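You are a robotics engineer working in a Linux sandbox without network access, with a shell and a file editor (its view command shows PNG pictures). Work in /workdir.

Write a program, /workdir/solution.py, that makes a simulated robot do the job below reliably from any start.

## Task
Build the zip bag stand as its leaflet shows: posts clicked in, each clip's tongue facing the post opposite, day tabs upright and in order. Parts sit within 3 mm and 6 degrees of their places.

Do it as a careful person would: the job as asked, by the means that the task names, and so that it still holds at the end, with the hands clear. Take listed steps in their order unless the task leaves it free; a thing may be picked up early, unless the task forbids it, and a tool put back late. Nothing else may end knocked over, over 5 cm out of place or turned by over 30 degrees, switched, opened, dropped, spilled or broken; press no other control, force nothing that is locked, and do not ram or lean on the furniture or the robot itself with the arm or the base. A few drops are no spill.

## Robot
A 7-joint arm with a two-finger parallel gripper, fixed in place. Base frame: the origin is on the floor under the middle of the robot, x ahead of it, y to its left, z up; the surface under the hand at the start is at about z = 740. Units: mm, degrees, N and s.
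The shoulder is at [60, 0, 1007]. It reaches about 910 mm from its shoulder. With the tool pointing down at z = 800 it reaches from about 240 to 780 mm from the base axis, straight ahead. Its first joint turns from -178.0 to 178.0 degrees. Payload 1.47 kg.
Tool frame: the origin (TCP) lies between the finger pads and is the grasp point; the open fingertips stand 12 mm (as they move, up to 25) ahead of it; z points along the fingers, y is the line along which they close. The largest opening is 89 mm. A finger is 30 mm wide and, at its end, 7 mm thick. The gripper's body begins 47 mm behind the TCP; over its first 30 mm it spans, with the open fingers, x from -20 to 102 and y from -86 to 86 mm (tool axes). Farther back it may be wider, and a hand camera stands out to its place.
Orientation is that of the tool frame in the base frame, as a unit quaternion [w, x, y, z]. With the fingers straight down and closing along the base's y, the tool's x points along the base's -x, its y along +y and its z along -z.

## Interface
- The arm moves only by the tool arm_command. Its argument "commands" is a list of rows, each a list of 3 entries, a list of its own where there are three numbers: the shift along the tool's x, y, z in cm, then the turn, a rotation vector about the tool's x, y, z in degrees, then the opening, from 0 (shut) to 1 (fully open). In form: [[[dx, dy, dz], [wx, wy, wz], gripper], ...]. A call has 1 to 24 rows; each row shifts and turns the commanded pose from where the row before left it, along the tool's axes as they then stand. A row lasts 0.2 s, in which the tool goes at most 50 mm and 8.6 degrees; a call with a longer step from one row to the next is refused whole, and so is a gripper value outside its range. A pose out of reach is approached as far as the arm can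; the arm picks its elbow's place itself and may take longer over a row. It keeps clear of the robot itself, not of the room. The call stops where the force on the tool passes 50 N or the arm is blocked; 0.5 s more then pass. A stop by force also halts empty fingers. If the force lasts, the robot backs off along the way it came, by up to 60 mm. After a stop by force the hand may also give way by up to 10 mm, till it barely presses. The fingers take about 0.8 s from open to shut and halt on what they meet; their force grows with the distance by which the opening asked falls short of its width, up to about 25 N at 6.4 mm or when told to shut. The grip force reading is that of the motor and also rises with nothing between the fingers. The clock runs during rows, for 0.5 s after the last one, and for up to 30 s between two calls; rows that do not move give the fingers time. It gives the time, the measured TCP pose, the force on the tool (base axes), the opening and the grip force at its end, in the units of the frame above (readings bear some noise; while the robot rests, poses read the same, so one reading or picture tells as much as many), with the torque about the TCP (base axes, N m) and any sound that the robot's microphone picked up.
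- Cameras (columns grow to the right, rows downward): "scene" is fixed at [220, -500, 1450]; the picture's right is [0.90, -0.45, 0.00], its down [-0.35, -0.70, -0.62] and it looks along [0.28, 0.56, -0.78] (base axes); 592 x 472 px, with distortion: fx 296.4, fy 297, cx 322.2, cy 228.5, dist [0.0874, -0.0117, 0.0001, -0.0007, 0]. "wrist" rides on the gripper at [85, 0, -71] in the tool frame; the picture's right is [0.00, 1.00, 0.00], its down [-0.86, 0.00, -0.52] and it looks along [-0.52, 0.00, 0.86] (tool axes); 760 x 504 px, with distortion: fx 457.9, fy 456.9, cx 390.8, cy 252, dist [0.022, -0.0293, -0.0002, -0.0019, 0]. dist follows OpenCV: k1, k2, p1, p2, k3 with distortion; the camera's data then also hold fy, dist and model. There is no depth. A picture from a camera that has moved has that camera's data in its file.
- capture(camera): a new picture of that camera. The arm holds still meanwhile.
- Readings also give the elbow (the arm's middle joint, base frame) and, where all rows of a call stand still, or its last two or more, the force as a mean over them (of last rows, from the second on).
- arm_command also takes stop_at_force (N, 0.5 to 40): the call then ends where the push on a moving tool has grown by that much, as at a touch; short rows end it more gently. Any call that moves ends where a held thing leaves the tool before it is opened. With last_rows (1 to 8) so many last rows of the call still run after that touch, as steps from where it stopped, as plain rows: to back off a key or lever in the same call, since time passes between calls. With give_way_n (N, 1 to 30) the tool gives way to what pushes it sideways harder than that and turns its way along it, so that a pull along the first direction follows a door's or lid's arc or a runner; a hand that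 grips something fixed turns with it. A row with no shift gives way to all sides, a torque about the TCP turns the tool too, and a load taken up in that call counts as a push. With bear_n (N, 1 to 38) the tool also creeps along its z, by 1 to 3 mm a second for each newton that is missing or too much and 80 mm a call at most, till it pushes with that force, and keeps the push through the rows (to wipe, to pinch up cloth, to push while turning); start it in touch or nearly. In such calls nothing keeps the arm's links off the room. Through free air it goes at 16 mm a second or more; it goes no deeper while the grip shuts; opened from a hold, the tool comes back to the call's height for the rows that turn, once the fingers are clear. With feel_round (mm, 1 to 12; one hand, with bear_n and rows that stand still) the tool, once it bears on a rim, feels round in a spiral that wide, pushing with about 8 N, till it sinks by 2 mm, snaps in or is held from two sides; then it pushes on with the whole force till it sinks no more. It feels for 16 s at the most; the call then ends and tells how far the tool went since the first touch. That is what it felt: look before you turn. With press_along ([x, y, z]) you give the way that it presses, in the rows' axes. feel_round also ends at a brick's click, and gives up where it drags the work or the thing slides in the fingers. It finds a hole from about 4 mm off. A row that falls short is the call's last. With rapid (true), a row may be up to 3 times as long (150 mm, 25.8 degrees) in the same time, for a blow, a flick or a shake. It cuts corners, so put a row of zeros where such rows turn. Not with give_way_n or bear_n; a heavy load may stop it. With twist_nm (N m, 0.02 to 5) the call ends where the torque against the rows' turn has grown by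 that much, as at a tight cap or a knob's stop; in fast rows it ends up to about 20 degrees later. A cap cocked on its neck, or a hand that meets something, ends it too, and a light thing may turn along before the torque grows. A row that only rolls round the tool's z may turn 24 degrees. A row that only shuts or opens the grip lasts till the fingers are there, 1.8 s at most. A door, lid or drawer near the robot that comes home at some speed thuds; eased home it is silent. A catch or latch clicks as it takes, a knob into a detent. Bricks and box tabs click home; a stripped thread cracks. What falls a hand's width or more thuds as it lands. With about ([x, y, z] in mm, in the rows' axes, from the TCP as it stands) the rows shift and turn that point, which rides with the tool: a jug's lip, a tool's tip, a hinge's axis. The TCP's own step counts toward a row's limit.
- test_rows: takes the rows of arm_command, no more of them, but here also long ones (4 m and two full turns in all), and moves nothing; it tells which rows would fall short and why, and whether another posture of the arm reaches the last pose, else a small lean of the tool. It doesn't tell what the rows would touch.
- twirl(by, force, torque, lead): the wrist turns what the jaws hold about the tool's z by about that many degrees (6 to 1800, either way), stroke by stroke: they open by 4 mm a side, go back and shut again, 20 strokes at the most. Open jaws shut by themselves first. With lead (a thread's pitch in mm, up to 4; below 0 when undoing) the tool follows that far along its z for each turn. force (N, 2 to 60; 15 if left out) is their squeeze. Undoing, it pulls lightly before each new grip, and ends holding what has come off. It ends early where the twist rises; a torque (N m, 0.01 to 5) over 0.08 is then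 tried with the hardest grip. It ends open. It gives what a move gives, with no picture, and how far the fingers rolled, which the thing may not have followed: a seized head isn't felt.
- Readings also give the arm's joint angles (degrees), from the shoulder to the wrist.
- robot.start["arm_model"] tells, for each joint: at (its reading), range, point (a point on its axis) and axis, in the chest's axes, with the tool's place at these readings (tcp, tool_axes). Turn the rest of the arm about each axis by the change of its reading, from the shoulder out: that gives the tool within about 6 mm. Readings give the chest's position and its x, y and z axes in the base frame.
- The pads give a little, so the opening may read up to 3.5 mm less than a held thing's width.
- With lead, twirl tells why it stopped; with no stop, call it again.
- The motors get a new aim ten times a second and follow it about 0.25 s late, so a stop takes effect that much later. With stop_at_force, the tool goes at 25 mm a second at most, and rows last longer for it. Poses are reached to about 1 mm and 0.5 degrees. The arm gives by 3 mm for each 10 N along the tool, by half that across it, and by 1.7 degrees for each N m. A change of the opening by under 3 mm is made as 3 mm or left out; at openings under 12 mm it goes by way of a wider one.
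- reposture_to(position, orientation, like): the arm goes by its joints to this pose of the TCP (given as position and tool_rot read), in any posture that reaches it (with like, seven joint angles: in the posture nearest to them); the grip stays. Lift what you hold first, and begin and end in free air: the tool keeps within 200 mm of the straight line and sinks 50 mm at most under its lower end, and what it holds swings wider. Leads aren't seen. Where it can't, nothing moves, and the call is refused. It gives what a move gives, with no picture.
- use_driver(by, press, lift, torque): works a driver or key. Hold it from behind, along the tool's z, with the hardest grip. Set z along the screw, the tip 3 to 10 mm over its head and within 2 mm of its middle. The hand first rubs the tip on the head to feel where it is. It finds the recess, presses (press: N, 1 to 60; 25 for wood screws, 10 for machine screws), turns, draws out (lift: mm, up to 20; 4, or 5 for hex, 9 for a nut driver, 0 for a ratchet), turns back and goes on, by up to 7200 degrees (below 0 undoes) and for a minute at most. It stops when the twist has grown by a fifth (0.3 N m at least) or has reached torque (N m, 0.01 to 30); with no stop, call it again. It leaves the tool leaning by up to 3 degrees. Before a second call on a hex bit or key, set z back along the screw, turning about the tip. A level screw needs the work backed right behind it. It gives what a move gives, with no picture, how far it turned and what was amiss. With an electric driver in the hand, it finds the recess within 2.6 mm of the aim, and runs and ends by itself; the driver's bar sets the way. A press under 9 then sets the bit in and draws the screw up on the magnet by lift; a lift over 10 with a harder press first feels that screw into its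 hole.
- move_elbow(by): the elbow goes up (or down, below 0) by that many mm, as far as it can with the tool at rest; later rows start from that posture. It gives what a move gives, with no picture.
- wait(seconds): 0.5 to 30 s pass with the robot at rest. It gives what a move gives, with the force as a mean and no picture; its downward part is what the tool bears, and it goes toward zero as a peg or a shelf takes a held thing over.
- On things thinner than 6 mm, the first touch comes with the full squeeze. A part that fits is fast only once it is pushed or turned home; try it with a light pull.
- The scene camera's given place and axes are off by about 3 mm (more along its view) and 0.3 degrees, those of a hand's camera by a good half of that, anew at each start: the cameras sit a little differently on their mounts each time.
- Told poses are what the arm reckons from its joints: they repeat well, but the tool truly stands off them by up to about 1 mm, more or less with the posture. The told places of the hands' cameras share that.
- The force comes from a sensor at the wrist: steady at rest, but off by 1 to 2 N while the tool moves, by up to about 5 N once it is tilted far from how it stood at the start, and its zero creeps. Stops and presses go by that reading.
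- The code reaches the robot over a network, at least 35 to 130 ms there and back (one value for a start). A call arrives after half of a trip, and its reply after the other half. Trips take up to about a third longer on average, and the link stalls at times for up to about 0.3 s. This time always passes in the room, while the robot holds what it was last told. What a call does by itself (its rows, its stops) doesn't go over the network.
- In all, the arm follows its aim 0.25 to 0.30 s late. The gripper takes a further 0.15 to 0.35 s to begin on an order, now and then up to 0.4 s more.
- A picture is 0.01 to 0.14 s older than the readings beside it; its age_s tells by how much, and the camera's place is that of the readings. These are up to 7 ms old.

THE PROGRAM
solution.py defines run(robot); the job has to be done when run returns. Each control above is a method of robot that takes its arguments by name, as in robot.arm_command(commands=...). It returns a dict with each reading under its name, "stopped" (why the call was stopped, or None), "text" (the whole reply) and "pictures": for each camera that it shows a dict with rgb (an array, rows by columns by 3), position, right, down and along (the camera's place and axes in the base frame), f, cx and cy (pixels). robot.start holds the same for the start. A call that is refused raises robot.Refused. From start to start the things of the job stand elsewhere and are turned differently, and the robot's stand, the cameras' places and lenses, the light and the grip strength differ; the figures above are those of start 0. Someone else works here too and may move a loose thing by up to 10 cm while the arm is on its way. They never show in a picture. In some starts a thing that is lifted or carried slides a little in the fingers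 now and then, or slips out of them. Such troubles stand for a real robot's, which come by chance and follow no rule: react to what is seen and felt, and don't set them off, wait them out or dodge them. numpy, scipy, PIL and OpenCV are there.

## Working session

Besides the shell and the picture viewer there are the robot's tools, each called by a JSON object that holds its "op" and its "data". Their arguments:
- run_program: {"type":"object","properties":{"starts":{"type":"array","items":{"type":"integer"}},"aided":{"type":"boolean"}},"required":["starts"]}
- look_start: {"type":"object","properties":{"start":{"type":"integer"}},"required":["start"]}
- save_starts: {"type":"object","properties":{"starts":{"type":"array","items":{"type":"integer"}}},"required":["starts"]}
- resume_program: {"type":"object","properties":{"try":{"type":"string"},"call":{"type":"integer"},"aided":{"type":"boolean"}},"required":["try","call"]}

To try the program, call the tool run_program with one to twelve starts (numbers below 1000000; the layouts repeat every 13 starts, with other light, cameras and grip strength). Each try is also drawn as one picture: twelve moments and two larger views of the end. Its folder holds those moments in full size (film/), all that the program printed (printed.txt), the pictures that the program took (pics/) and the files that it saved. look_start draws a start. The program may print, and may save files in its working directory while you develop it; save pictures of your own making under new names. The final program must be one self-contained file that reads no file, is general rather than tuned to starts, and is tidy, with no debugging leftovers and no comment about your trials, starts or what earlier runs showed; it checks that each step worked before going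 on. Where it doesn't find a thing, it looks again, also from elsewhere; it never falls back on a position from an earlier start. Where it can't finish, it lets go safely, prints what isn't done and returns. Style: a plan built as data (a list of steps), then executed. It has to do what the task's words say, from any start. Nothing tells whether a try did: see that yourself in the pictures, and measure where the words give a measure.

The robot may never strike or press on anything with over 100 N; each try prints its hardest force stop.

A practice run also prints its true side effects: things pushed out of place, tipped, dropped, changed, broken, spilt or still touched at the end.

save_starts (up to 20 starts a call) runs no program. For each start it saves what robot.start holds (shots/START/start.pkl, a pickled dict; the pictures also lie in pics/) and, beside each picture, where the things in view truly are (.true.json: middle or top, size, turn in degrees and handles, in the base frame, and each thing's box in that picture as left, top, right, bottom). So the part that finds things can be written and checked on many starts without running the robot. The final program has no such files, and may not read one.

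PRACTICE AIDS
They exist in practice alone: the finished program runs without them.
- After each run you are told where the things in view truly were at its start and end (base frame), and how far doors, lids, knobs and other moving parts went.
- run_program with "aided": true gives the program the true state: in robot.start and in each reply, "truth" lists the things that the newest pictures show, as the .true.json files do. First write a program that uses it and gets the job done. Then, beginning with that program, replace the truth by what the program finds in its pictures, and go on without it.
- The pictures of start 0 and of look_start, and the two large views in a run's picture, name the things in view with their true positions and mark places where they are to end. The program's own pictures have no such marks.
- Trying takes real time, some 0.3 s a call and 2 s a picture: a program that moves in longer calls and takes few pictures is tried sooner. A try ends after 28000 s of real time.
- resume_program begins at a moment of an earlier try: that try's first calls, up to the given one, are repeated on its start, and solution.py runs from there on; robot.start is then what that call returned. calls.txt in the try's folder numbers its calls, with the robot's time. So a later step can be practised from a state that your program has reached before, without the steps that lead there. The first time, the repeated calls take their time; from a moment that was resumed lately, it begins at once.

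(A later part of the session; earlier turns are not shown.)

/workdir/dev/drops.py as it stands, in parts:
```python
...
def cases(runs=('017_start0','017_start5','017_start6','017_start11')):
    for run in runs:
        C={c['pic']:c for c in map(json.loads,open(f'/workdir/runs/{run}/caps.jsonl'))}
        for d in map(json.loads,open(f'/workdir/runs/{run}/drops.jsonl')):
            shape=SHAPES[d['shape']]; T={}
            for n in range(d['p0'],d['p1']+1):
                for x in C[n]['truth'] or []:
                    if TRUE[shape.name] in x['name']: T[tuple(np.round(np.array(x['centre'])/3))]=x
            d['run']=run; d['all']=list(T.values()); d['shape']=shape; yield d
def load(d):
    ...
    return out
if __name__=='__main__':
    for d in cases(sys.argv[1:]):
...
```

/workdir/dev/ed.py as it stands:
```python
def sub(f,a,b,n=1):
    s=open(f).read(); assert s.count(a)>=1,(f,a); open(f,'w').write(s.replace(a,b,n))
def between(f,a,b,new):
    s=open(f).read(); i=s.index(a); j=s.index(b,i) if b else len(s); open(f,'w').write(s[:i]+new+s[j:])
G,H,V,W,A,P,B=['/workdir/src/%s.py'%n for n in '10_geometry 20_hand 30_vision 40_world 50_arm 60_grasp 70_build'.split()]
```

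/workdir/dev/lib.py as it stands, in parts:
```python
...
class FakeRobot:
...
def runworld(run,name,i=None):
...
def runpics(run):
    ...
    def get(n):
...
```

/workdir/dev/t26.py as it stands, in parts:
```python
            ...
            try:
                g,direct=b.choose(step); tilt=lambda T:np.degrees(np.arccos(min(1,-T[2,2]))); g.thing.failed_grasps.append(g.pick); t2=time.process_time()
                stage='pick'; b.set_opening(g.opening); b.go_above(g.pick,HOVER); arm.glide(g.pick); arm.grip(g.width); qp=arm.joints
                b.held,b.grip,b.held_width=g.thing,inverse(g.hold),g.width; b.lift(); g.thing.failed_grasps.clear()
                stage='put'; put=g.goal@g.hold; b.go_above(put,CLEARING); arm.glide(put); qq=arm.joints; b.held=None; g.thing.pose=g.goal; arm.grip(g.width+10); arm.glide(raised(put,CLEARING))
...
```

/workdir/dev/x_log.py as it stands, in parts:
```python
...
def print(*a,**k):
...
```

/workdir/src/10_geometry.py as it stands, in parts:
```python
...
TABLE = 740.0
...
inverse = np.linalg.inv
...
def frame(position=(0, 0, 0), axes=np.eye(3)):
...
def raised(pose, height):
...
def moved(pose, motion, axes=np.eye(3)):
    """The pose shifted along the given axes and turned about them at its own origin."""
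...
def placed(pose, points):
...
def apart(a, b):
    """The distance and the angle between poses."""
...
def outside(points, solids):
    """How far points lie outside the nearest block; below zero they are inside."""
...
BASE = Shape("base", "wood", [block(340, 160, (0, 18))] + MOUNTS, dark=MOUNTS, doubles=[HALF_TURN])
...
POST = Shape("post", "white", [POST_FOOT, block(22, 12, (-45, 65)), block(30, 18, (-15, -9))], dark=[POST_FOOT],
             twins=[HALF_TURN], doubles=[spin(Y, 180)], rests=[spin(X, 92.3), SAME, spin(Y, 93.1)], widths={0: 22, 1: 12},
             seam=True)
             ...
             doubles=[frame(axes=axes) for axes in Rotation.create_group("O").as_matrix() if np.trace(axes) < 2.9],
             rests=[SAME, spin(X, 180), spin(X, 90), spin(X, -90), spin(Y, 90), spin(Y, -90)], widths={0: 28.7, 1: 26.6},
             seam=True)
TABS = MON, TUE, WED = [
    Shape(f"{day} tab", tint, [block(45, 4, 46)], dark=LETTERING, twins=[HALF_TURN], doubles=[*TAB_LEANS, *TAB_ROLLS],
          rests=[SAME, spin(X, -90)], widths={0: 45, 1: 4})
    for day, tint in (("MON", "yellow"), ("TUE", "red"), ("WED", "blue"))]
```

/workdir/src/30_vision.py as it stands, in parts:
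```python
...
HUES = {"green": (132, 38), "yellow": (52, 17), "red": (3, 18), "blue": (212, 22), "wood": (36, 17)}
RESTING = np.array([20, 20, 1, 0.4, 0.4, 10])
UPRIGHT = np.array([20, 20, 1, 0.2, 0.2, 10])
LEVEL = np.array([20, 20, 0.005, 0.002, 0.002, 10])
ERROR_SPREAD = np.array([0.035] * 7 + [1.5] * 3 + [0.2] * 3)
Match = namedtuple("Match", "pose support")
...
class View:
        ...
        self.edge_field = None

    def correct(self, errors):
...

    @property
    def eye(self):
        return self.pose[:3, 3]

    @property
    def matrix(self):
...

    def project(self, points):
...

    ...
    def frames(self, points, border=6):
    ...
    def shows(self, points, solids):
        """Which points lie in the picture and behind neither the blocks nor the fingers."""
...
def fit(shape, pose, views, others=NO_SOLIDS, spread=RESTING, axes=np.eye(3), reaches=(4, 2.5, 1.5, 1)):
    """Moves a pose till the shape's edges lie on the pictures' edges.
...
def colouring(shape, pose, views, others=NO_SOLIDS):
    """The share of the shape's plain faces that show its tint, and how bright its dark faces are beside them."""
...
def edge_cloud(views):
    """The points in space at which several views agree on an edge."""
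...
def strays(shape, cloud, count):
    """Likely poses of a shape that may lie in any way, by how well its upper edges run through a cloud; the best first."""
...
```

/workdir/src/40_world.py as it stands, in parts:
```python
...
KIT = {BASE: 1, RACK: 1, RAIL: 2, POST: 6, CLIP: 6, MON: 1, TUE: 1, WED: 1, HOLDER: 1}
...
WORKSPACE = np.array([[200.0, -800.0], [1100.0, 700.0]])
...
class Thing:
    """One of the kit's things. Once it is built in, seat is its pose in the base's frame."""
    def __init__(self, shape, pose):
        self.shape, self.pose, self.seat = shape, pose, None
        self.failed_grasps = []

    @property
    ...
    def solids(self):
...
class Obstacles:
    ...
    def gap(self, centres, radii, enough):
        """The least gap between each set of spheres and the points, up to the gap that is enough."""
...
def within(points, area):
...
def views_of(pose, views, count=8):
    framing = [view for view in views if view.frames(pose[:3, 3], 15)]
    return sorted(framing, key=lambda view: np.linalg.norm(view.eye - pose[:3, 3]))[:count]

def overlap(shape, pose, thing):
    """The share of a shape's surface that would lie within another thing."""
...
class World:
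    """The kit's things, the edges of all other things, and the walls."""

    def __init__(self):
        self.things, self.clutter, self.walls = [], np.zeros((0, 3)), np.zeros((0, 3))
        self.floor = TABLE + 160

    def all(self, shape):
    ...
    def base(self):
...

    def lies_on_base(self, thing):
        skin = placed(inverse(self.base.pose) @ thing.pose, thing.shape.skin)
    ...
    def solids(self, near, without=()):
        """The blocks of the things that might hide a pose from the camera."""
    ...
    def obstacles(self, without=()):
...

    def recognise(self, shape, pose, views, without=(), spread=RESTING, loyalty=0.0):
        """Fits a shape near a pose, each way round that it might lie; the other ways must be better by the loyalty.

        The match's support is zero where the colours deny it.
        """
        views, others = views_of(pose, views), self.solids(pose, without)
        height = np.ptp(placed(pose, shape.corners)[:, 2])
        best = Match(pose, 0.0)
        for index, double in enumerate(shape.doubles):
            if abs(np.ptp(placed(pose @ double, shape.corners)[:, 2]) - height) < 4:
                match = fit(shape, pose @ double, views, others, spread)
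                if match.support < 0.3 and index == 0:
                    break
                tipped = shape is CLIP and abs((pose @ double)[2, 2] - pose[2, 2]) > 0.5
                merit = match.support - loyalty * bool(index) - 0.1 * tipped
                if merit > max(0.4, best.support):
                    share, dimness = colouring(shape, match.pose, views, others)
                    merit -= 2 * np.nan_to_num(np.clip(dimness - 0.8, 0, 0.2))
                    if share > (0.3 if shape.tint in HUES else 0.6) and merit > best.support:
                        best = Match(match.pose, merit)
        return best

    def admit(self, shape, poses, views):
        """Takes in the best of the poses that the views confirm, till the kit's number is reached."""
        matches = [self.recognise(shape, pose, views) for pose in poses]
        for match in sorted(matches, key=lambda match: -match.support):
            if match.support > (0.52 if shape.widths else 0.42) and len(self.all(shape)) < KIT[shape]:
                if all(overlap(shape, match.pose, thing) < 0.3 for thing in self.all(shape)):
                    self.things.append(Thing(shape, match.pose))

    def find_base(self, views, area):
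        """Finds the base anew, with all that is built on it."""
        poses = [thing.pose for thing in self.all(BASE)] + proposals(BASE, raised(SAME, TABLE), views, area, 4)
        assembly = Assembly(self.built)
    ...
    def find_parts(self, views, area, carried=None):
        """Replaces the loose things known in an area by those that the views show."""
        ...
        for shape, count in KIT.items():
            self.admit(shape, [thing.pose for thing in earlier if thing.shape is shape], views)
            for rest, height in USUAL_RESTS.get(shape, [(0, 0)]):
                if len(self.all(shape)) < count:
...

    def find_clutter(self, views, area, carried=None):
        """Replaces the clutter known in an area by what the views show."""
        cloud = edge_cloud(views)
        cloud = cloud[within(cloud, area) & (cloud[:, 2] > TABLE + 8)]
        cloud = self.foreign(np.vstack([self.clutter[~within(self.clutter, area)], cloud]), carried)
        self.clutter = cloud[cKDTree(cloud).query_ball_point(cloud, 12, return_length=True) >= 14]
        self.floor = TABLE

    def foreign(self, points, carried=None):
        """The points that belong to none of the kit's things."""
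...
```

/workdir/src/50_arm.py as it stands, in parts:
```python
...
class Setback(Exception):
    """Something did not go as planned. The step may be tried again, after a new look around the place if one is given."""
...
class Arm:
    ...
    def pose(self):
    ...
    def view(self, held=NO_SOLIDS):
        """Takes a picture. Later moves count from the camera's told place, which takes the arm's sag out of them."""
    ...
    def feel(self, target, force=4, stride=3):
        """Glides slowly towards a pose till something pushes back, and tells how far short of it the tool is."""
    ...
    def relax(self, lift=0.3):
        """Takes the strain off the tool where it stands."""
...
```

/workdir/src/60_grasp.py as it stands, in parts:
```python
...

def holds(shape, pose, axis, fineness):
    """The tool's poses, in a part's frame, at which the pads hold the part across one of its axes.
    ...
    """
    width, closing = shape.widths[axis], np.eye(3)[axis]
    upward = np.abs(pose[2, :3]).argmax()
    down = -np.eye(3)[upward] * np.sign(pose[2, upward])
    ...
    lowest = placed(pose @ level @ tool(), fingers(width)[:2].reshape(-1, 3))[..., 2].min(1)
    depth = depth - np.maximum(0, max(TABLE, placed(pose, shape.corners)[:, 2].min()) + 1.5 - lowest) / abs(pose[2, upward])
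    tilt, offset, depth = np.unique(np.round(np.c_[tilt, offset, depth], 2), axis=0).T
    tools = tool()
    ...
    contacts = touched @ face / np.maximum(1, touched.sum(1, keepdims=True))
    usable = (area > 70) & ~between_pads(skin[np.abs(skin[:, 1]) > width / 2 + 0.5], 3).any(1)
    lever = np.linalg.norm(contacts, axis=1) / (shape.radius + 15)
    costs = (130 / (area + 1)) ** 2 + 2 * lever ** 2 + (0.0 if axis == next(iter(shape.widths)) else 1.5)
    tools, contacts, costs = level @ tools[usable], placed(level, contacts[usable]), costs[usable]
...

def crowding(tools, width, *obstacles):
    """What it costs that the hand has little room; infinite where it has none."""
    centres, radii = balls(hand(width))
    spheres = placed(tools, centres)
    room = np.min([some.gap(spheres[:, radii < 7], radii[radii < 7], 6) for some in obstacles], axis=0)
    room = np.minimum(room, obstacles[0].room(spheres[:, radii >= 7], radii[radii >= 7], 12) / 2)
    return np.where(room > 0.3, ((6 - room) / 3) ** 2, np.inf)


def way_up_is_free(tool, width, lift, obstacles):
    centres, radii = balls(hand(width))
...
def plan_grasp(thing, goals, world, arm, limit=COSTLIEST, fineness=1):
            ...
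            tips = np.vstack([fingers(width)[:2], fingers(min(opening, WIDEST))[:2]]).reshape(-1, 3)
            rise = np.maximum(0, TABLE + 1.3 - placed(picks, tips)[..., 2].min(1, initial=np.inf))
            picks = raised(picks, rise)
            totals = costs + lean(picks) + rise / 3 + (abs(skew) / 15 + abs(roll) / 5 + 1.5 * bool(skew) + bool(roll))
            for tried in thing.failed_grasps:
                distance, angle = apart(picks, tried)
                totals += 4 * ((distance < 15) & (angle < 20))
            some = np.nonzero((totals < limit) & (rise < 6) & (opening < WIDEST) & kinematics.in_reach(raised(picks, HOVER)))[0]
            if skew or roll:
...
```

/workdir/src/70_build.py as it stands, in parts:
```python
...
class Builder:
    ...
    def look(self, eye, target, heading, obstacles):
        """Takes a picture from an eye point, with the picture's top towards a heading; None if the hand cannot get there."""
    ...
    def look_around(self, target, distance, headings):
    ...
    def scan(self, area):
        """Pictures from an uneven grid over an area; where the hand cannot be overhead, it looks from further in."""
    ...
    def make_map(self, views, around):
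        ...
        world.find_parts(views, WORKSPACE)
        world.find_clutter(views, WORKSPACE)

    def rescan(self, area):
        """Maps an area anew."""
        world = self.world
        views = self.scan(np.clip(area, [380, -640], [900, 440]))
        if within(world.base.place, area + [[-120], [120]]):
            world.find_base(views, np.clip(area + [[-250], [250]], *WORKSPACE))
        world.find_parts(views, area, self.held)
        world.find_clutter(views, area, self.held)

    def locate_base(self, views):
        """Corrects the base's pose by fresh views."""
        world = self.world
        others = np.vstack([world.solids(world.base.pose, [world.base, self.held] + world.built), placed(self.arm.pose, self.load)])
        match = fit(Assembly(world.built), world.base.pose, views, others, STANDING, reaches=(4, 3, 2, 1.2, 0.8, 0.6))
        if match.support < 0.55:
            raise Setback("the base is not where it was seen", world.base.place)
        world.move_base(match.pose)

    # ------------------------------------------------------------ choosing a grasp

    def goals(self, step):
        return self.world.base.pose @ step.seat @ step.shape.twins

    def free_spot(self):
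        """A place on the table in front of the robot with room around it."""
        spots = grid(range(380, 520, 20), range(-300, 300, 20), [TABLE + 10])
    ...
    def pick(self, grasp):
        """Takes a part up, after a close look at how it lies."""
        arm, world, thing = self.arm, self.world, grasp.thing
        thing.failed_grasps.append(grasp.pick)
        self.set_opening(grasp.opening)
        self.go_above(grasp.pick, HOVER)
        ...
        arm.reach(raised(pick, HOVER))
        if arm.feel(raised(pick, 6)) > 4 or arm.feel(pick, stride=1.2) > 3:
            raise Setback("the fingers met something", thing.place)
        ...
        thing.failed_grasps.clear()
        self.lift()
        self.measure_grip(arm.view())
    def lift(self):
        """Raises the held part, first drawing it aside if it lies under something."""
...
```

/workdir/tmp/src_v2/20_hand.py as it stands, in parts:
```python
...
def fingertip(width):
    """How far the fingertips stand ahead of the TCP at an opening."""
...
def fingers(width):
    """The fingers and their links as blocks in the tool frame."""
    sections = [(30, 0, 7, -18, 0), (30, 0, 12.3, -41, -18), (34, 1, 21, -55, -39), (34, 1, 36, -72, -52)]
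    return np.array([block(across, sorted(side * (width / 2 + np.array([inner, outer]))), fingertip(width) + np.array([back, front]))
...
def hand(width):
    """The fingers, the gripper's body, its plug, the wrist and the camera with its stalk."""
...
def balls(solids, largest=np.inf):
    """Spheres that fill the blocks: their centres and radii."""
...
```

```bash
cd /workdir/dev; cp -r ../src ../tmp/src_v3; python3 - <<'E'
from ed import *
sub(H,"[(30, 0, 7, -18, 0), (30, 0, 12.3, -41, -18),","[(30, 0, 7, -8, 0), (30, 0, 14.5, -41, -6.5),")
between(P,"def crowding(","def way_up_is_free",'''def crowding(tools, width, *obstacles):
    """What it costs that the hand has little room; infinite where it has none. The fingers' ends need less than the rest."""
    (tips, tip_radii), (rest, rest_radii) = balls(hand(width)[:4]), balls(hand(width)[4:])
    room = np.min([some.gap(placed(tools, tips), tip_radii, 6) for some in obstacles], axis=0)
    room = np.minimum(room, obstacles[0].room(placed(tools, rest), rest_radii, 12) / 2)
    return np.where(room > 0.3, ((6 - room) / 3) ** 2, np.inf)


''')
sub(P,'''            for tried in thing.failed_grasps:
                distance, angle = apart(picks, tried)
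                totals += 4 * ((distance < 15) & (angle < 20))
''','''            for tried in world.failed_grasps:
                distance, angle = apart(picks, tried)
                totals += 4 * ((distance < 15) & (angle < 20)) + 1.5 * (distance < shape.radius + 10)
''')
sub(W,'''        self.shape, self.pose, self.seat = shape, pose, None
        self.failed_grasps = []
''','''        self.shape, self.pose, self.seat = shape, pose, None
''')
sub(W,'''        self.floor = TABLE + 160
''','''        self.floor, self.failed_grasps = TABLE + 160, []
''')
sub(B,"        thing.failed_grasps.append(grasp.pick)\n","        world.failed_grasps.append(grasp.pick)\n")
between(B,"        if arm.feel(raised(pick, 6)) > 4 or","        self.lift()",'''        if arm.feel(raised(pick, 6)) > 4:
            raise Setback("the fingers met something", thing.place)
        arm.feel(pick, stride=1.2)
        if arm.reading["stopped"]:
            arm.relax(1.2)
        grip = inverse(arm.aim) @ pick @ inverse(grasp.hold)
        arm.grip(0)
        if abs(arm.width - grasp.width) > 2.5:
            arm.grip(grasp.opening)
            raise Setback(f"the fingers did not close squarely on the {thing.shape.name}", thing.place)
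        self.held, self.grip, self.held_width, self.misses = thing, grip, arm.width, 0
        world.failed_grasps.pop()
''')
sub(W,'''    framing = [view for view in views if view.frames(pose[:3, 3], 15)]
    return sorted(framing, key''','''    framing = [view for view in views if view.frames(pose[:3, 3], 15)]
    return sorted(framing or views, key''')
sub(V,"UPRIGHT = np.array([20, 20, 1, 0.2, 0.2, 10])\n","")
E
sed -i 's/g.thing.failed_grasps.append(g.pick)/w.failed_grasps.append(g.pick)/; s/g.thing.failed_grasps.clear()/w.failed_grasps.pop()/' t26.py
python3 - <<'E'
from lib import *
print(BASE.marked.sum(), len(BASE.edges))
E
grep -n "marked\|border" ../tmp/src_v2/10_geometry.py; (python3 t29.py > ../tmp/o29.txt 2>&1 &) ; timeout 500 python3 t26.py 0 1 2 10 12; cat ../tmp/o29.txt
```

```text
0 536
165:        """Samples the outer creases, the rims of holes and the borders of dark blocks."""
180:        border = (count == 2) & (dark == 1) & (outside(around[:, 0], self.dark) < 0)
181:        keep = (count == 1) | border
183:        self.sides, self.marked = np.stack([first, second], 1)[keep], (border | (rim[:, 0] > 0))[keep]
0 cpu 47 jumps 79 limit hits 0 q4 [ 35 154] q6 [-32 116]
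   front middle post RELAY at [703. 153.] cost 0.7 tilt 3/2 open 36/22 q [73  0 55] [154   0  20] jumps 3 (4.0+0.4s)
   front middle post  at [346.   0.] cost 6.0 tilt 17/75 open 36/22 q [158 126  -9] [150 147  57] jumps 3 (1.5+0.4s)
   front right post RELAY at [601. 208.] cost 1.6 tilt 28/28 open 36/22 q [68 14 80] [152  45  39] jumps 3 (1.8+0.4s)
1 cpu 69 jumps 77 limit hits 0 q4 [ 30 155] q6 [-36 114]
   back right post RELAY at [506. 291.] cost 0.3 tilt 3/2 open 36/22 q [116  -1  33] [154   5  24] jumps 3 (7.7+0.5s)
   front left post RELAY at [686. 264.] cost 0.7 tilt 12/13 open 36/22 q [79  0 43] [144  -4  39] jumps 4 (6.2+0.5s)
   front middle post RELAY at [355.  -5.] cost 1.3 tilt 17/17 open 36/22 q [152 -16  41] [148 -11  43] jumps 3 (4.4+0.4s)
   front right post  at [829. 259.] cost 7.6 tilt 37/55 open 76/22 q [47 37 36] [140 135  28] jumps 4 (9.1+0.6s)
2 cpu 60 jumps 72 limit hits 0 q4 [ 31 153] q6 [-42 103]
   back right post  at [358.  -5.] cost 5.9 tilt 32/60 open 36/22 q [153 150  -6] [104 109  37] jumps 5 (2.0+0.7s)
   front left post RELAY at [611. 112.] cost 2.5 tilt 7/7 open 28/22 q [100   5  49] [156  17  22] jumps 3 (22.3+0.5s)
   front right post  at [832.  13.] cost 6.9 tilt 33/60 open 76/22 q [70  7 23] [121 109  47] jumps 4 (0.5+0.6s)
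   front right clip  at [ 601. -559.] cost 6.1 tilt 15/15 open 41/27 q [35 -5 56] [59  6 83] jumps 3 (1.4+0.5s)
10 cpu 45 jumps 80 limit hits 0 q4 [ 30 159] q6 [-44 122]
   back right post  at [373.   6.] cost 6.1 tilt 33/60 open 36/22 q [160 156   9] [117 121  32] jumps 2 (1.5+0.3s)
   front left post RELAY at [552. 212.] cost -0.1 tilt 3/2 open 36/22 q [111   0  40] [152   5  22] jumps 4 (5.3+0.5s)
   front middle post RELAY at [839. 107.] cost 1.3 tilt 28/28 open 36/22 q [46 24 46] [128  -4  58] jumps 3 (3.6+0.3s)
   front middle post  at [349. 180.] cost 5.5 tilt 32/60 open 36/22 q [165  62 -29] [144 142  33] jumps 4 (1.3+0.4s)
   front right post RELAY at [821. 208.] cost 0.9 tilt 28/28 open 36/22 q [56 -1 33] [135 -24  50] jumps 4 (1.3+0.4s)
12 cpu 45 jumps 85 limit hits 0 q4 [ 44 153] q6 [-21  94]
   front left post RELAY at [649. 281.] cost 0.3 tilt 2/2 open 36/22 q [77  2 52] [153   5  22] jumps 3 (6.2+0.3s)
   front middle post RELAY at [711.  22.] cost 1.7 tilt 12/13 open 36/22 q [79  4 51] [150 -20  33] jumps 6 (3.0+0.4s)
   front right post RELAY at [478. -61.] cost 2.1 tilt 13/13 open 36/22 q [135  42  40] [138 -13  38] jumps 6 (1.5+0.6s)
False 4.690893486921861 [829.73 -36.87 777.1 ] [ 0.32 -0.45 -0.84] [ 0.49 -0.68  0.55] 36.0 8 [ 0. -0.  0.]
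False 4.742658361041 [830.58 -36.08 776.76] [ 0.32 -0.45 -0.83] [ 0.49 -0.67  0.55] 36.0 7 [-0. -0.  0.]
False 5.37780880040581 [828.05 -36.95 776.48] [ 0.32 -0.45 -0.83] [ 0.49 -0.68  0.55] 36.0 8 [-0.  0. -0.]
False 4.9627145282974165 [829.96 -36.26 777.03] [ 0.32 -0.44 -0.84] [ 0.49 -0.68  0.55] 36.0 8 [ 0.  0. -0.]
False 4.876492511328752 [830.32 -36.71 776.74] [ 0.32 -0.45 -0.83] [ 0.49 -0.67  0.55] 36.0 8 [0. 0. 0.]
False 4.67737719417991 [829.04 -37.06 777.02] [ 0.32 -0.44 -0.84] [ 0.49 -0.68  0.55] 36.0 8 [ 0. -0.  0.]
382.324
```

```bash
cd /workdir/dev; python3 - <<'E'
from ed import *
between(W,"    def recognise(","    def find_base(",'''    def recognise(self, shape, pose, views, without=(), spread=RESTING, loyalty=0.0):
        """Fits a shape near a pose, each way round that it might lie; the other ways must be better by the loyalty.

        Ways that tip the thing over must be better still, unless it may lie anyhow. The match's support
        is zero where the colours deny it.
        """
        views, others = views_of(pose, views), self.solids(pose, without)
        guesses = pose @ shape.doubles
        if shape is POST and abs(pose[2, 2]) < 0.1:
            guesses[1] = moved(pose, np.r_[0, 0, 0, 180 * Z])
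        best = Match(pose, 0.0)
        for index, guess in enumerate(guesses):
            match = fit(shape, guess, views, others, spread)
            if match.support < 0.3 and index == 0:
                break
            tipped = spread is not ANYHOW and abs(guess[2, 2] - pose[2, 2]) > 0.5
            merit = match.support - loyalty * bool(index) - 0.1 * tipped
            if merit > max(0.4, best.support):
                share, dimness = colouring(shape, match.pose, views, others)
                merit -= 2 * np.nan_to_num(np.clip(dimness - 0.8, 0, 0.2))
                if share > (0.3 if shape.tint in HUES else 0.6) and merit > best.support:
                    best = Match(match.pose, merit)
        return best

    def admit(self, shape, poses, views, **manner):
        """Takes in the best of the poses that the views confirm, till the kit's number is reached."""
        matches = [self.recognise(shape, pose, views, **manner) for pose in poses]
        for match in sorted(matches, key=lambda match: -match.support):
            if match.support > (0.52 if shape.widths else 0.42) and len(self.all(shape)) < KIT[shape]:
                if all(overlap(shape, match.pose, thing) < 0.3 for thing in self.all(shape)):
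                    self.things.append(Thing(shape, match.pose))

''')
sub(W,"if thing.shape is shape], views)\n            for rest","if thing.shape is shape], views, loyalty=0.08)\n            for rest")
between(W,"    def find_clutter(","    def foreign(",'''    def find_clutter(self, cloud, area, carried=None):
        """Replaces the clutter known in an area by what an edge cloud shows."""
        cloud = cloud[within(cloud, area) & (cloud[:, 2] > TABLE + 8)]
        cloud = self.foreign(np.vstack([self.clutter[~within(self.clutter, area)], cloud]), carried)
        self.clutter = cloud[cKDTree(cloud).query_ball_point(cloud, 12, return_length=True) >= 14]
        self.floor = TABLE

    def unexplained(self, cloud):
        """The points above the table that belong neither to the kit's known things nor to the scenery."""
        cloud = cloud[cloud[:, 2] > TABLE + 2]
        cloud = cloud[cKDTree(self.scenery).query(cloud, distance_upper_bound=7)[0] > 6]
        return cloud[outside(cloud, np.vstack([thing.solids for thing in self.things])) > 2]

    def suspects(self, cloud):
        """The places at which most unexplained points gather."""
        cloud = self.unexplained(cloud)
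        while len(cloud):
            crowds = cKDTree(cloud).query_ball_point(cloud, 30)
            crowd = cloud[max(crowds, key=len)]
            if len(crowd) < 8:
                break
            yield crowd.mean(0)
            cloud = cloud[np.linalg.norm(cloud - crowd.mean(0), axis=1) > 70]

    def find_stray(self, views, place, doubted=None):
        """Seeks the parts that are lacking around a place, however they may lie; a doubted part is sought anew."""
        self.things = [thing for thing in self.things if thing is not doubted]
        cloud = self.unexplained(edge_cloud(views))
        for shape in self.lacking:
            near = cloud[np.linalg.norm(cloud - place, axis=1) < 1.6 * shape.radius + 20]
            poses = [doubted.pose] if doubted and doubted.shape is shape else []
            self.admit(shape, poses + (strays(shape, near, 4) if len(near) > 20 else []), views, spread=ANYHOW)
        self.clutter = self.foreign(self.clutter)

''')
sub(W,'''    def lies_on_base(''','''    @property
    def lacking(self):
        return [shape for shape, count in KIT.items() if shape.widths and len(self.all(shape)) < count]

    def lies_on_base(''')
sub(W,'''        self.things, self.clutter, self.walls = [], np.zeros((0, 3)), np.zeros((0, 3))
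        self.floor, self.failed_grasps = TABLE + 160, []
''','''        self.things, self.failed_grasps, self.floor = [], [], TABLE + 160
        self.clutter = self.scenery = self.walls = np.zeros((0, 3))
''')
sub(W,'''    """The kit's things, the edges of all other things, and the walls."""''','''    """The kit's things, the walls, and the edges of all other things: as clutter now, and as scenery at the first look."""''')
sub(V,"LEVEL = ","ANYHOW = np.array([20, 20, 20, 8, 8, 10])\nLEVEL = ")
sub(B,'''        world.find_clutter(views, WORKSPACE)
''','''        cloud = edge_cloud(views)
        world.find_clutter(cloud, WORKSPACE)
        world.scenery = world.foreign(cloud[cloud[:, 2] > TABLE])
''')
between(B,"    def rescan(","    def locate_base(",'''    def rescan(self, area):
        """Maps an area anew, and looks closely at parts that are in doubt and at what might be a lost one."""
        world = self.world
        trusted = [thing.pose for thing in world.things if np.linalg.norm(thing.place[:2] - area.mean(0)) > 10]
        views = self.scan(np.clip(area, [380, -640], [900, 440]))
        if within(world.base.place, area + [[-120], [120]]):
            world.find_base(views, np.clip(area + [[-250], [250]], *WORKSPACE))
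        world.find_parts(views, area, self.held)
        cloud = edge_cloud(views)
        world.find_clutter(cloud, area, self.held)
        if not self.held:
            for thing in [thing for thing in world.things if thing.shape.widths and thing.seat is None]:
                distances, angles = apart(np.array(trusted), thing.pose)
                if not ((distances < 4) & (angles < 5)).any():
                    world.find_stray(self.look_closely(thing.place, views), thing.place, thing)
            for place in itertools.islice(world.suspects(cloud[within(cloud, area)]), 4):
                if world.lacking:
                    world.find_stray(self.look_closely(place, views), place)

    def look_closely(self, place, views):
        """Pictures of a place from all sides, made up by the nearest of the given ones."""
        close = self.look_around(place, 250, range(-160, 161, 80)) + self.look_around(place, 320, range(120, -121, -80))
        return views_of(frame(place), close + views, 12)

''')
# thin parts
sub(P,'''    depth = depth - np.maximum(0, max(TABLE, placed(pose, shape.corners)[:, 2].min()) + 1.5 - lowest) / abs(pose[2, upward])
''','''    ground = max(TABLE, placed(pose, shape.corners)[:, 2].min()) + (0 if flat else 1.5)
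    depth = depth - np.maximum(0, ground - lowest) / abs(pose[2, upward])
''')
sub(P,"    width, closing = shape.widths[axis], np.eye(3)[axis]\n","    width, closing, flat = shape.widths[axis], np.eye(3)[axis], lies_flat(shape, pose)\n")
sub(P,"usable = (area > 70) &","needed = 12 if flat else 70\n    usable = (area > needed) &")
sub(P,"costs = (130 / (area + 1)) ** 2","costs = (1.85 * needed / (area + 1)) ** 2")
sub(P,"def holds(",'''def lies_flat(shape, pose):
    """Whether a part lies so low that the fingertips have to touch what it lies on."""
    return shape in TABS and abs(pose[2, 1]) > 0.99


def holds(''')
sub(P,"rise = np.maximum(0, TABLE + 1.3 - placed","rise = np.maximum(0, TABLE + (-0.2 if lies_flat(shape, pose) else 1.3) - placed")
sub(B,'''        arm.feel(pick, stride=1.2)
        if arm.reading["stopped"]:
            arm.relax(1.2)
''','''        arm.feel(raised(pick, -5 if lies_flat(thing.shape, thing.pose) else 0), stride=1)
        if arm.reading["stopped"]:
            arm.relax(0.3 - pick[2, 2] * (fingertip(grasp.width) - fingertip(grasp.opening)))
''')
sub(G,"widths={0: 45, 1: 4}","widths={0: 45, 1: 4, 2: 46}")
sub(G,"widths={0: 28.7, 1: 26.6},","widths={0: 28.7, 1: 26.6, 2: 27},")
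E
cat > t36.py <<'E'
from drops import *
for d in cases(sys.argv[1:]):
    b=runworld(d['run'],'d%d'%d['k']); w=b.world; shape=d['shape']; area=np.array(d['area'])
    known=w.all(shape); new=[x for x in d['all'] if all(np.linalg.norm(t.place-x['centre'])>6 for t in known) and within(np.array(x['centre']),area) and x['centre'][2]<1000]
    try: cloud=pickle.load(open(f"../tmp/cloud_{d['run']}_{d['k']}.pkl",'rb'))
    except Exception: continue
    w.scenery=runworld(d['run'],'d0').world.clutter
    S=list(itertools.islice(w.suspects(cloud),6))
    for x in new: print(d['run'][9:],d['k'],shape.name,np.int32(x['centre']),x['tilt'],[int(np.linalg.norm(s-x['centre'])) for s in S])
E
python3 t36.py 017_start0 017_start5 017_start6 017_start11
```

```text
0 0 clip [632 -63 771] 180 [9, 212, 125, 85, 195, 90]
0 1 MON tab [728  90 769] 5 [172, 159, 74, 59, 136, 95]
0 2 post [610  -4 773] 107 [59, 34, 117, 126, 153]
0 3 clip [ 617 -162  771] 0 [104, 12, 116, 110, 124, 111]
0 3 clip [631 -63 771] 180 [16, 98, 190, 206, 85, 136]
0 4 rail [ 746 -149  752] 90 [153, 95, 72, 134, 14, 137]
0 5 TUE tab [540 -83 766] 74 [92, 6, 136, 116, 202, 179]
0 6 clip [ 616 -171  771] 0 [112, 18, 117, 126, 208, 187]
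0 6 clip [ 602 -143  771] 180 [87, 21, 87, 140, 180, 180]
0 6 clip [631 -63 771] 180 [16, 98, 95, 146, 102, 120]
0 7 post [599  -1 766] 96 [45, 150, 75, 177, 105, 148]
0 7 post [617  50 774] 85 [9, 200, 117, 201, 157, 149]
0 9 clip [ 616 -171  771] 0 [117, 198, 183, 109, 143, 119]
0 9 clip [ 721 -155  753] 180 [13, 209, 116, 120, 82, 196]
0 9 clip [ 602 -143  771] 180 [130, 171, 175, 89, 169, 89]
0 9 clip [634 -67 771] 180 [130, 95, 113, 16, 200, 94]
0 11 post [599  -1 766] 96 [101, 35, 157, 81, 196, 265]
0 11 post [ 445 -132  749] 92 [105, 235, 168, 202, 7, 175]
5 0 clip [ 750 -275  753] 180 [171, 108, 298, 9, 207, 236]
5 1 MON tab [ 650 -178  760] 90 [3, 87, 206, 275, 168, 203]
5 3 clip [ 470 -327  753] 180 [233, 10, 98, 210, 117, 135]
5 4 rail [ 718 -255  747] 0 [106, 10, 107, 119, 201, 133]
5 5 TUE tab [ 612 -154  781] 0 [49, 142, 98, 55, 108, 129]
5 6 clip [ 586 -524  753] 0 [282, 167, 177, 13, 298, 312]
5 7 post [676 -36 751] 93 [133, 16, 66, 228, 220, 114]
5 8 WED tab [660 -89 760] 90 [84, 8, 97, 99, 192, 131]
5 9 clip [ 611 -238  772] 90 [73, 148, 13, 110, 140, 137]
5 10 rail [ 728 -245  747] 180 [173, 103, 109, 102, 10, 107]
5 11 post [677 -36 751] 93 [44, 130, 216, 50, 279, 125]
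5 11 post [685 -59 764] 106 [22, 110, 196, 59, 268, 121]
5 12 clip [ 723 -246  767] 83 [163, 104, 15, 107, 111, 175]
5 12 clip [ 611 -238  772] 90 [155, 73, 121, 160, 13, 100]
6 0 clip [598 -53 771] 180 [9, 207, 213, 87, 258, 101]
6 1 MON tab [658  46 763] 0 [115, 150, 13, 137, 89, 90]
6 2 post [387  23 749] 92 []
6 4 rail [ 751 -154  747] 0 [185, 109, 105, 8, 144, 217]
6 5 TUE tab [ 608 -103  781] 90 [50, 163, 61, 199, 58, 142]
6 6 clip [615 -31 771] 90 [12, 102, 110, 134, 122, 139]
6 7 post [399  22 749] 92 []
6 8 WED tab [ 580 -201  760] 90 [6, 163, 99, 88, 86, 83]
6 9 clip [ 472 -285  753] 0 [140, 13, 172, 198, 87, 114]
6 11 post [ 615 -223  823] 0 [69, 64, 121, 78, 123, 100]
11 0 clip [ 421 -154  753] 180 [151, 14, 153, 275, 235, 212]
11 3 clip [ 627 -136  771] 180 [14, 167, 94, 142, 98, 74]
11 4 rail [ 706 -119  747] 0 [112, 103, 9, 87, 79, 108]
11 5 TUE tab [723 117 769] 0 [85, 47, 123, 121, 133, 79]
11 6 clip [ 627 -136  771] 180 [10, 106, 274, 173, 301, 170]
11 8 WED tab [ 570 -101  781] 5 [139, 62, 19, 111, 136, 91]
11 12 clip [592  -9 771] 90 [33, 122, 128, 103, 173, 152]
11 12 clip [ 613 -138  772] 90 [161, 229, 12, 98, 69, 283]
```

```bash
cd /workdir/dev; cat > t36.py <<'E'
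from drops import *
SC={}
def scenery(run):
    f=f'../tmp/scenery_{run}.pkl'
    if not os.path.exists(f):
        C=[json.loads(l) for l in open(f'/workdir/runs/{run}/caps.jsonl')]; n=[c['pic'] for c in C if c['width']>5][0]; get=runpics(run)
        cloud=edge_cloud([get(k) for k in range(1,n-4)]); pickle.dump(cloud,open(f,'wb'))
    cloud=pickle.load(open(f,'rb')); return runworld(run,'d0').world.foreign(cloud[cloud[:,2]>TABLE])
if __name__=='__main__':
  for d in cases(sys.argv[1:]):
    b=runworld(d['run'],'d%d'%d['k']); w=b.world; shape=d['shape']; area=np.array(d['area'])
    known=w.all(shape); new=[x for x in d['all'] if all(np.linalg.norm(t.place-x['centre'])>6 for t in known) and within(np.array(x['centre']),area) and x['centre'][2]<1000]
    try: cloud=pickle.load(open(f"../tmp/cloud_{d['run']}_{d['k']}.pkl",'rb'))
    except Exception: continue
    if d['run'] not in SC: SC[d['run']]=scenery(d['run'])
    w.scenery=SC[d['run']]
    S=list(itertools.islice(w.suspects(cloud),6)); U=w.unexplained(cloud)
    for x in new: print(d['run'][9:],d['k'],shape.name,np.int32(x['centre']),x['tilt'],[int(np.linalg.norm(s-x['centre'])) for s in S],[int((np.linalg.norm(U-s,axis=1)<30).sum()) for s in S],len(U),(np.linalg.norm(cloud-x['centre'],axis=1)<shape.radius).sum())
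E
python3 t36.py 017_start0 017_start5 > ../tmp/o1.txt & python3 t36.py 017_start6 017_start11 > ../tmp/o2.txt; wait; cat ../tmp/o1.txt ../tmp/o2.txt
```

```text
0 0 clip [632 -63 771] 180 [9, 212, 125, 85, 195, 90] [332, 106, 97, 60, 45, 59] 921 346
0 1 MON tab [728  90 769] 5 [172, 74, 56, 164, 144, 95] [124, 52, 44, 30, 24, 17] 469 74
0 2 post [610  -4 773] 107 [59, 34, 117, 126, 153] [266, 85, 23, 19, 20] 572 532
0 3 clip [ 617 -162  771] 0 [104, 12, 116, 110, 124, 108] [536, 240, 53, 42, 72, 22] 1473 220
0 3 clip [631 -63 771] 180 [16, 98, 190, 206, 85, 133] [536, 240, 53, 42, 72, 22] 1473 417
0 4 rail [ 746 -149  752] 90 [153, 94, 9, 104, 134, 80] [395, 223, 212, 196, 166, 56] 2020 3018
0 5 TUE tab [540 -83 766] 74 [92, 6, 136, 116, 202, 179] [414, 246, 199, 142, 28, 26] 1546 313
0 6 clip [ 616 -171  771] 0 [112, 18, 117, 208, 187, 128] [481, 328, 317, 174, 120, 110] 2411 182
0 6 clip [ 602 -143  771] 180 [87, 21, 87, 180, 180, 142] [481, 328, 317, 174, 120, 110] 2411 229
0 6 clip [631 -63 771] 180 [16, 98, 95, 102, 119, 146] [481, 328, 317, 174, 120, 110] 2411 346
0 7 post [599  -1 766] 96 [45, 150, 75, 105, 189, 150] [464, 368, 283, 194, 139, 126] 3002 1347
0 7 post [617  50 774] 85 [9, 200, 117, 157, 216, 153] [464, 368, 283, 194, 139, 126] 3002 1486
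0 9 clip [ 616 -171  771] 0 [117, 198, 109, 185, 119, 147] [198, 114, 69, 62, 42, 61] 858 25
0 9 clip [ 721 -155  753] 180 [13, 209, 120, 119, 196, 83] [198, 114, 69, 62, 42, 61] 858 118
0 9 clip [ 602 -143  771] 180 [130, 171, 89, 177, 89, 173] [198, 114, 69, 62, 42, 61] 858 12
0 9 clip [634 -67 771] 180 [130, 95, 16, 115, 94, 202] [198, 114, 69, 62, 42, 61] 858 63
0 11 post [599  -1 766] 96 [101, 35, 157, 81, 196, 265] [659, 584, 536, 429, 208, 78] 3902 2001
0 11 post [ 445 -132  749] 92 [105, 235, 168, 202, 7, 175] [659, 584, 536, 429, 208, 78] 3902 349
5 0 clip [ 750 -275  753] 180 [171, 108, 297, 9, 207, 234] [83, 73, 66, 62, 55, 28] 626 74
5 1 MON tab [ 650 -178  760] 90 [3, 87, 209, 168, 203, 180] [97, 26, 23, 14, 13, 9] 308 133
5 3 clip [ 470 -327  753] 180 [233, 10, 98, 210, 117, 214] [401, 342, 188, 114, 104, 38] 1742 324
5 4 rail [ 718 -255  747] 0 [106, 10, 108, 120, 133, 85] [259, 271, 243, 181, 39, 78] 2046 3893
5 5 TUE tab [ 612 -154  781] 0 [49, 144, 98, 55, 108, 189] [371, 78, 70, 64, 63, 28] 1152 142
5 6 clip [ 586 -524  753] 0 [282, 167, 177, 13, 298, 258] [165, 140, 123, 128, 84, 31] 819 123
5 7 post [676 -36 751] 93 [133, 16, 67, 228, 220, 151] [420, 352, 185, 45, 33, 135] 1914 1346
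5 8 WED tab [660 -89 760] 90 [84, 8, 98, 99, 192, 131] [279, 253, 118, 102, 51, 54] 1640 375
5 9 clip [ 611 -238  772] 90 [73, 148, 13, 110, 140, 137] [433, 263, 202, 109, 42, 27] 1770 194
5 10 rail [ 728 -245  747] 180 [173, 103, 110, 102, 10, 107] [412, 287, 282, 256, 215, 96] 2920 3461
5 11 post [677 -36 751] 93 [44, 130, 216, 48, 284, 125] [524, 312, 179, 165, 37, 31] 2441 1386
5 11 post [685 -59 764] 106 [22, 110, 196, 59, 273, 121] [524, 312, 179, 165, 37, 31] 2441 1269
5 12 clip [ 723 -246  767] 83 [163, 104, 15, 107, 111, 175] [420, 299, 159, 127, 85, 111] 1829 139
5 12 clip [ 611 -238  772] 90 [155, 73, 121, 160, 13, 100] [420, 299, 159, 127, 85, 111] 1829 85
6 0 clip [598 -53 771] 180 [9, 207, 213, 87, 101, 261] [413, 127, 129, 117, 34, 32] 1263 471
6 1 MON tab [658  46 763] 0 [115, 149, 13, 89, 86, 177] [162, 119, 76, 74, 59, 41] 984 150
6 2 post [387  23 749] 92 [] [] 0 0
6 4 rail [ 751 -154  747] 0 [185, 114, 13, 106, 144, 217] [345, 280, 286, 279, 68, 16] 2036 3257
6 5 TUE tab [ 608 -103  781] 90 [50, 163, 61, 200, 57, 134] [308, 64, 65, 67, 39, 15] 986 85
6 6 clip [615 -31 771] 90 [12, 102, 110, 134, 122, 138] [298, 85, 79, 49, 50, 23] 1064 290
6 7 post [399  22 749] 92 [] [] 0 0
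6 8 WED tab [ 580 -201  760] 90 [6, 163, 90, 88, 86, 83] [559, 208, 112, 93, 95, 99] 1882 719
6 9 clip [ 472 -285  753] 0 [140, 13, 172, 200, 87] [491, 188, 41, 22, 63] 1004 169
6 11 post [ 615 -223  823] 0 [69, 64, 121, 78, 123, 100] [318, 137, 127, 52, 72, 44] 1132 219
11 0 clip [ 421 -154  753] 180 [151, 14, 153, 275, 235, 212] [57, 41, 42, 30, 22, 14] 290 42
11 3 clip [ 627 -136  771] 180 [14, 167, 94, 142, 98, 74] [402, 98, 96, 92, 58, 52] 937 332
11 4 rail [ 706 -119  747] 0 [112, 101, 8, 87, 78, 109] [277, 235, 190, 133, 54, 19] 1401 2706
11 5 TUE tab [723 117 769] 0 [85, 44, 119, 121, 135, 190] [137, 81, 77, 37, 23, 19] 675 207
11 6 clip [ 627 -136  771] 180 [10, 106, 282, 173, 170, 301] [115, 63, 54, 42, 39, 37] 627 127
11 8 WED tab [ 570 -101  781] 5 [139, 62, 19, 111, 136, 91] [263, 194, 74, 47, 35, 30] 901 131
11 12 clip [592  -9 771] 90 [33, 122, 128, 173, 101, 152] [187, 184, 161, 44, 30, 9] 944 123
11 12 clip [ 613 -138  772] 90 [161, 229, 12, 69, 99, 283] [187, 184, 161, 44, 30, 9] 944 163
```

```bash
cd /workdir/dev; cat > t37.py <<'E'
from t36 import *
ims=[]
for d in cases(['017_start0','017_start5','017_start6']):
    if (d['run'][9:],d['k']) in (('0',0),('5',0),('6',1),('6',2)):
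        b,V=load(d); w=b.world; w.scenery=scenery(d['run']); cloud=pickle.load(open(f"../tmp/cloud_{d['run']}_{d['k']}.pkl",'rb')); U=w.unexplained(cloud)
        c=np.array(d['new'][0]['centre'],float); v=views_of(frame(np.r_[np.mean(d['area'],0),750]),V)[0]; im=bgr(v); print(len(V),d['area'],[x.eye.round() for x in V][:3])
        for u,p in zip(v.project(U),U): cv2.circle(im,tuple(np.int32(u)),1,(0,0,255) if p[2]<762 else (255,0,255) if p[2]<790 else (255,0,0),-1)
        ims.append(im)
cv2.imwrite('../tmp/a.png',np.vstack([np.hstack(ims[:2]),np.hstack(ims[2:])]))
E
python3 t37.py
```

```text
8 [[400.5800204571766, -295.9353770879169], [730.5800204571766, 34.06462291208308]] [array([ 460., -220., 1170.]), array([ 475., -133., 1170.]), array([ 466.,  -21., 1170.])]
8 [[457.85729816038236, -332.5230886219963], [787.8572981603824, -2.523088621996294]] [array([ 497., -268., 1167.]), array([ 533., -148., 1167.]), array([ 493.,  -43., 1168.])]
9 [[496.2661517155195, -118.57645695978457], [826.2661517155195, 211.42354304021543]] [array([ 573.,  -42., 1170.]), array([ 536.,   68., 1170.]), array([ 569.,  172., 1170.])]
3 [[216.39574564537702, -141.25731670960806], [546.395745645377, 188.74268329039194]] [array([ 474., -106., 1169.]), array([ 475.,   25., 1171.]), array([ 482.,  116., 1170.])]
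```

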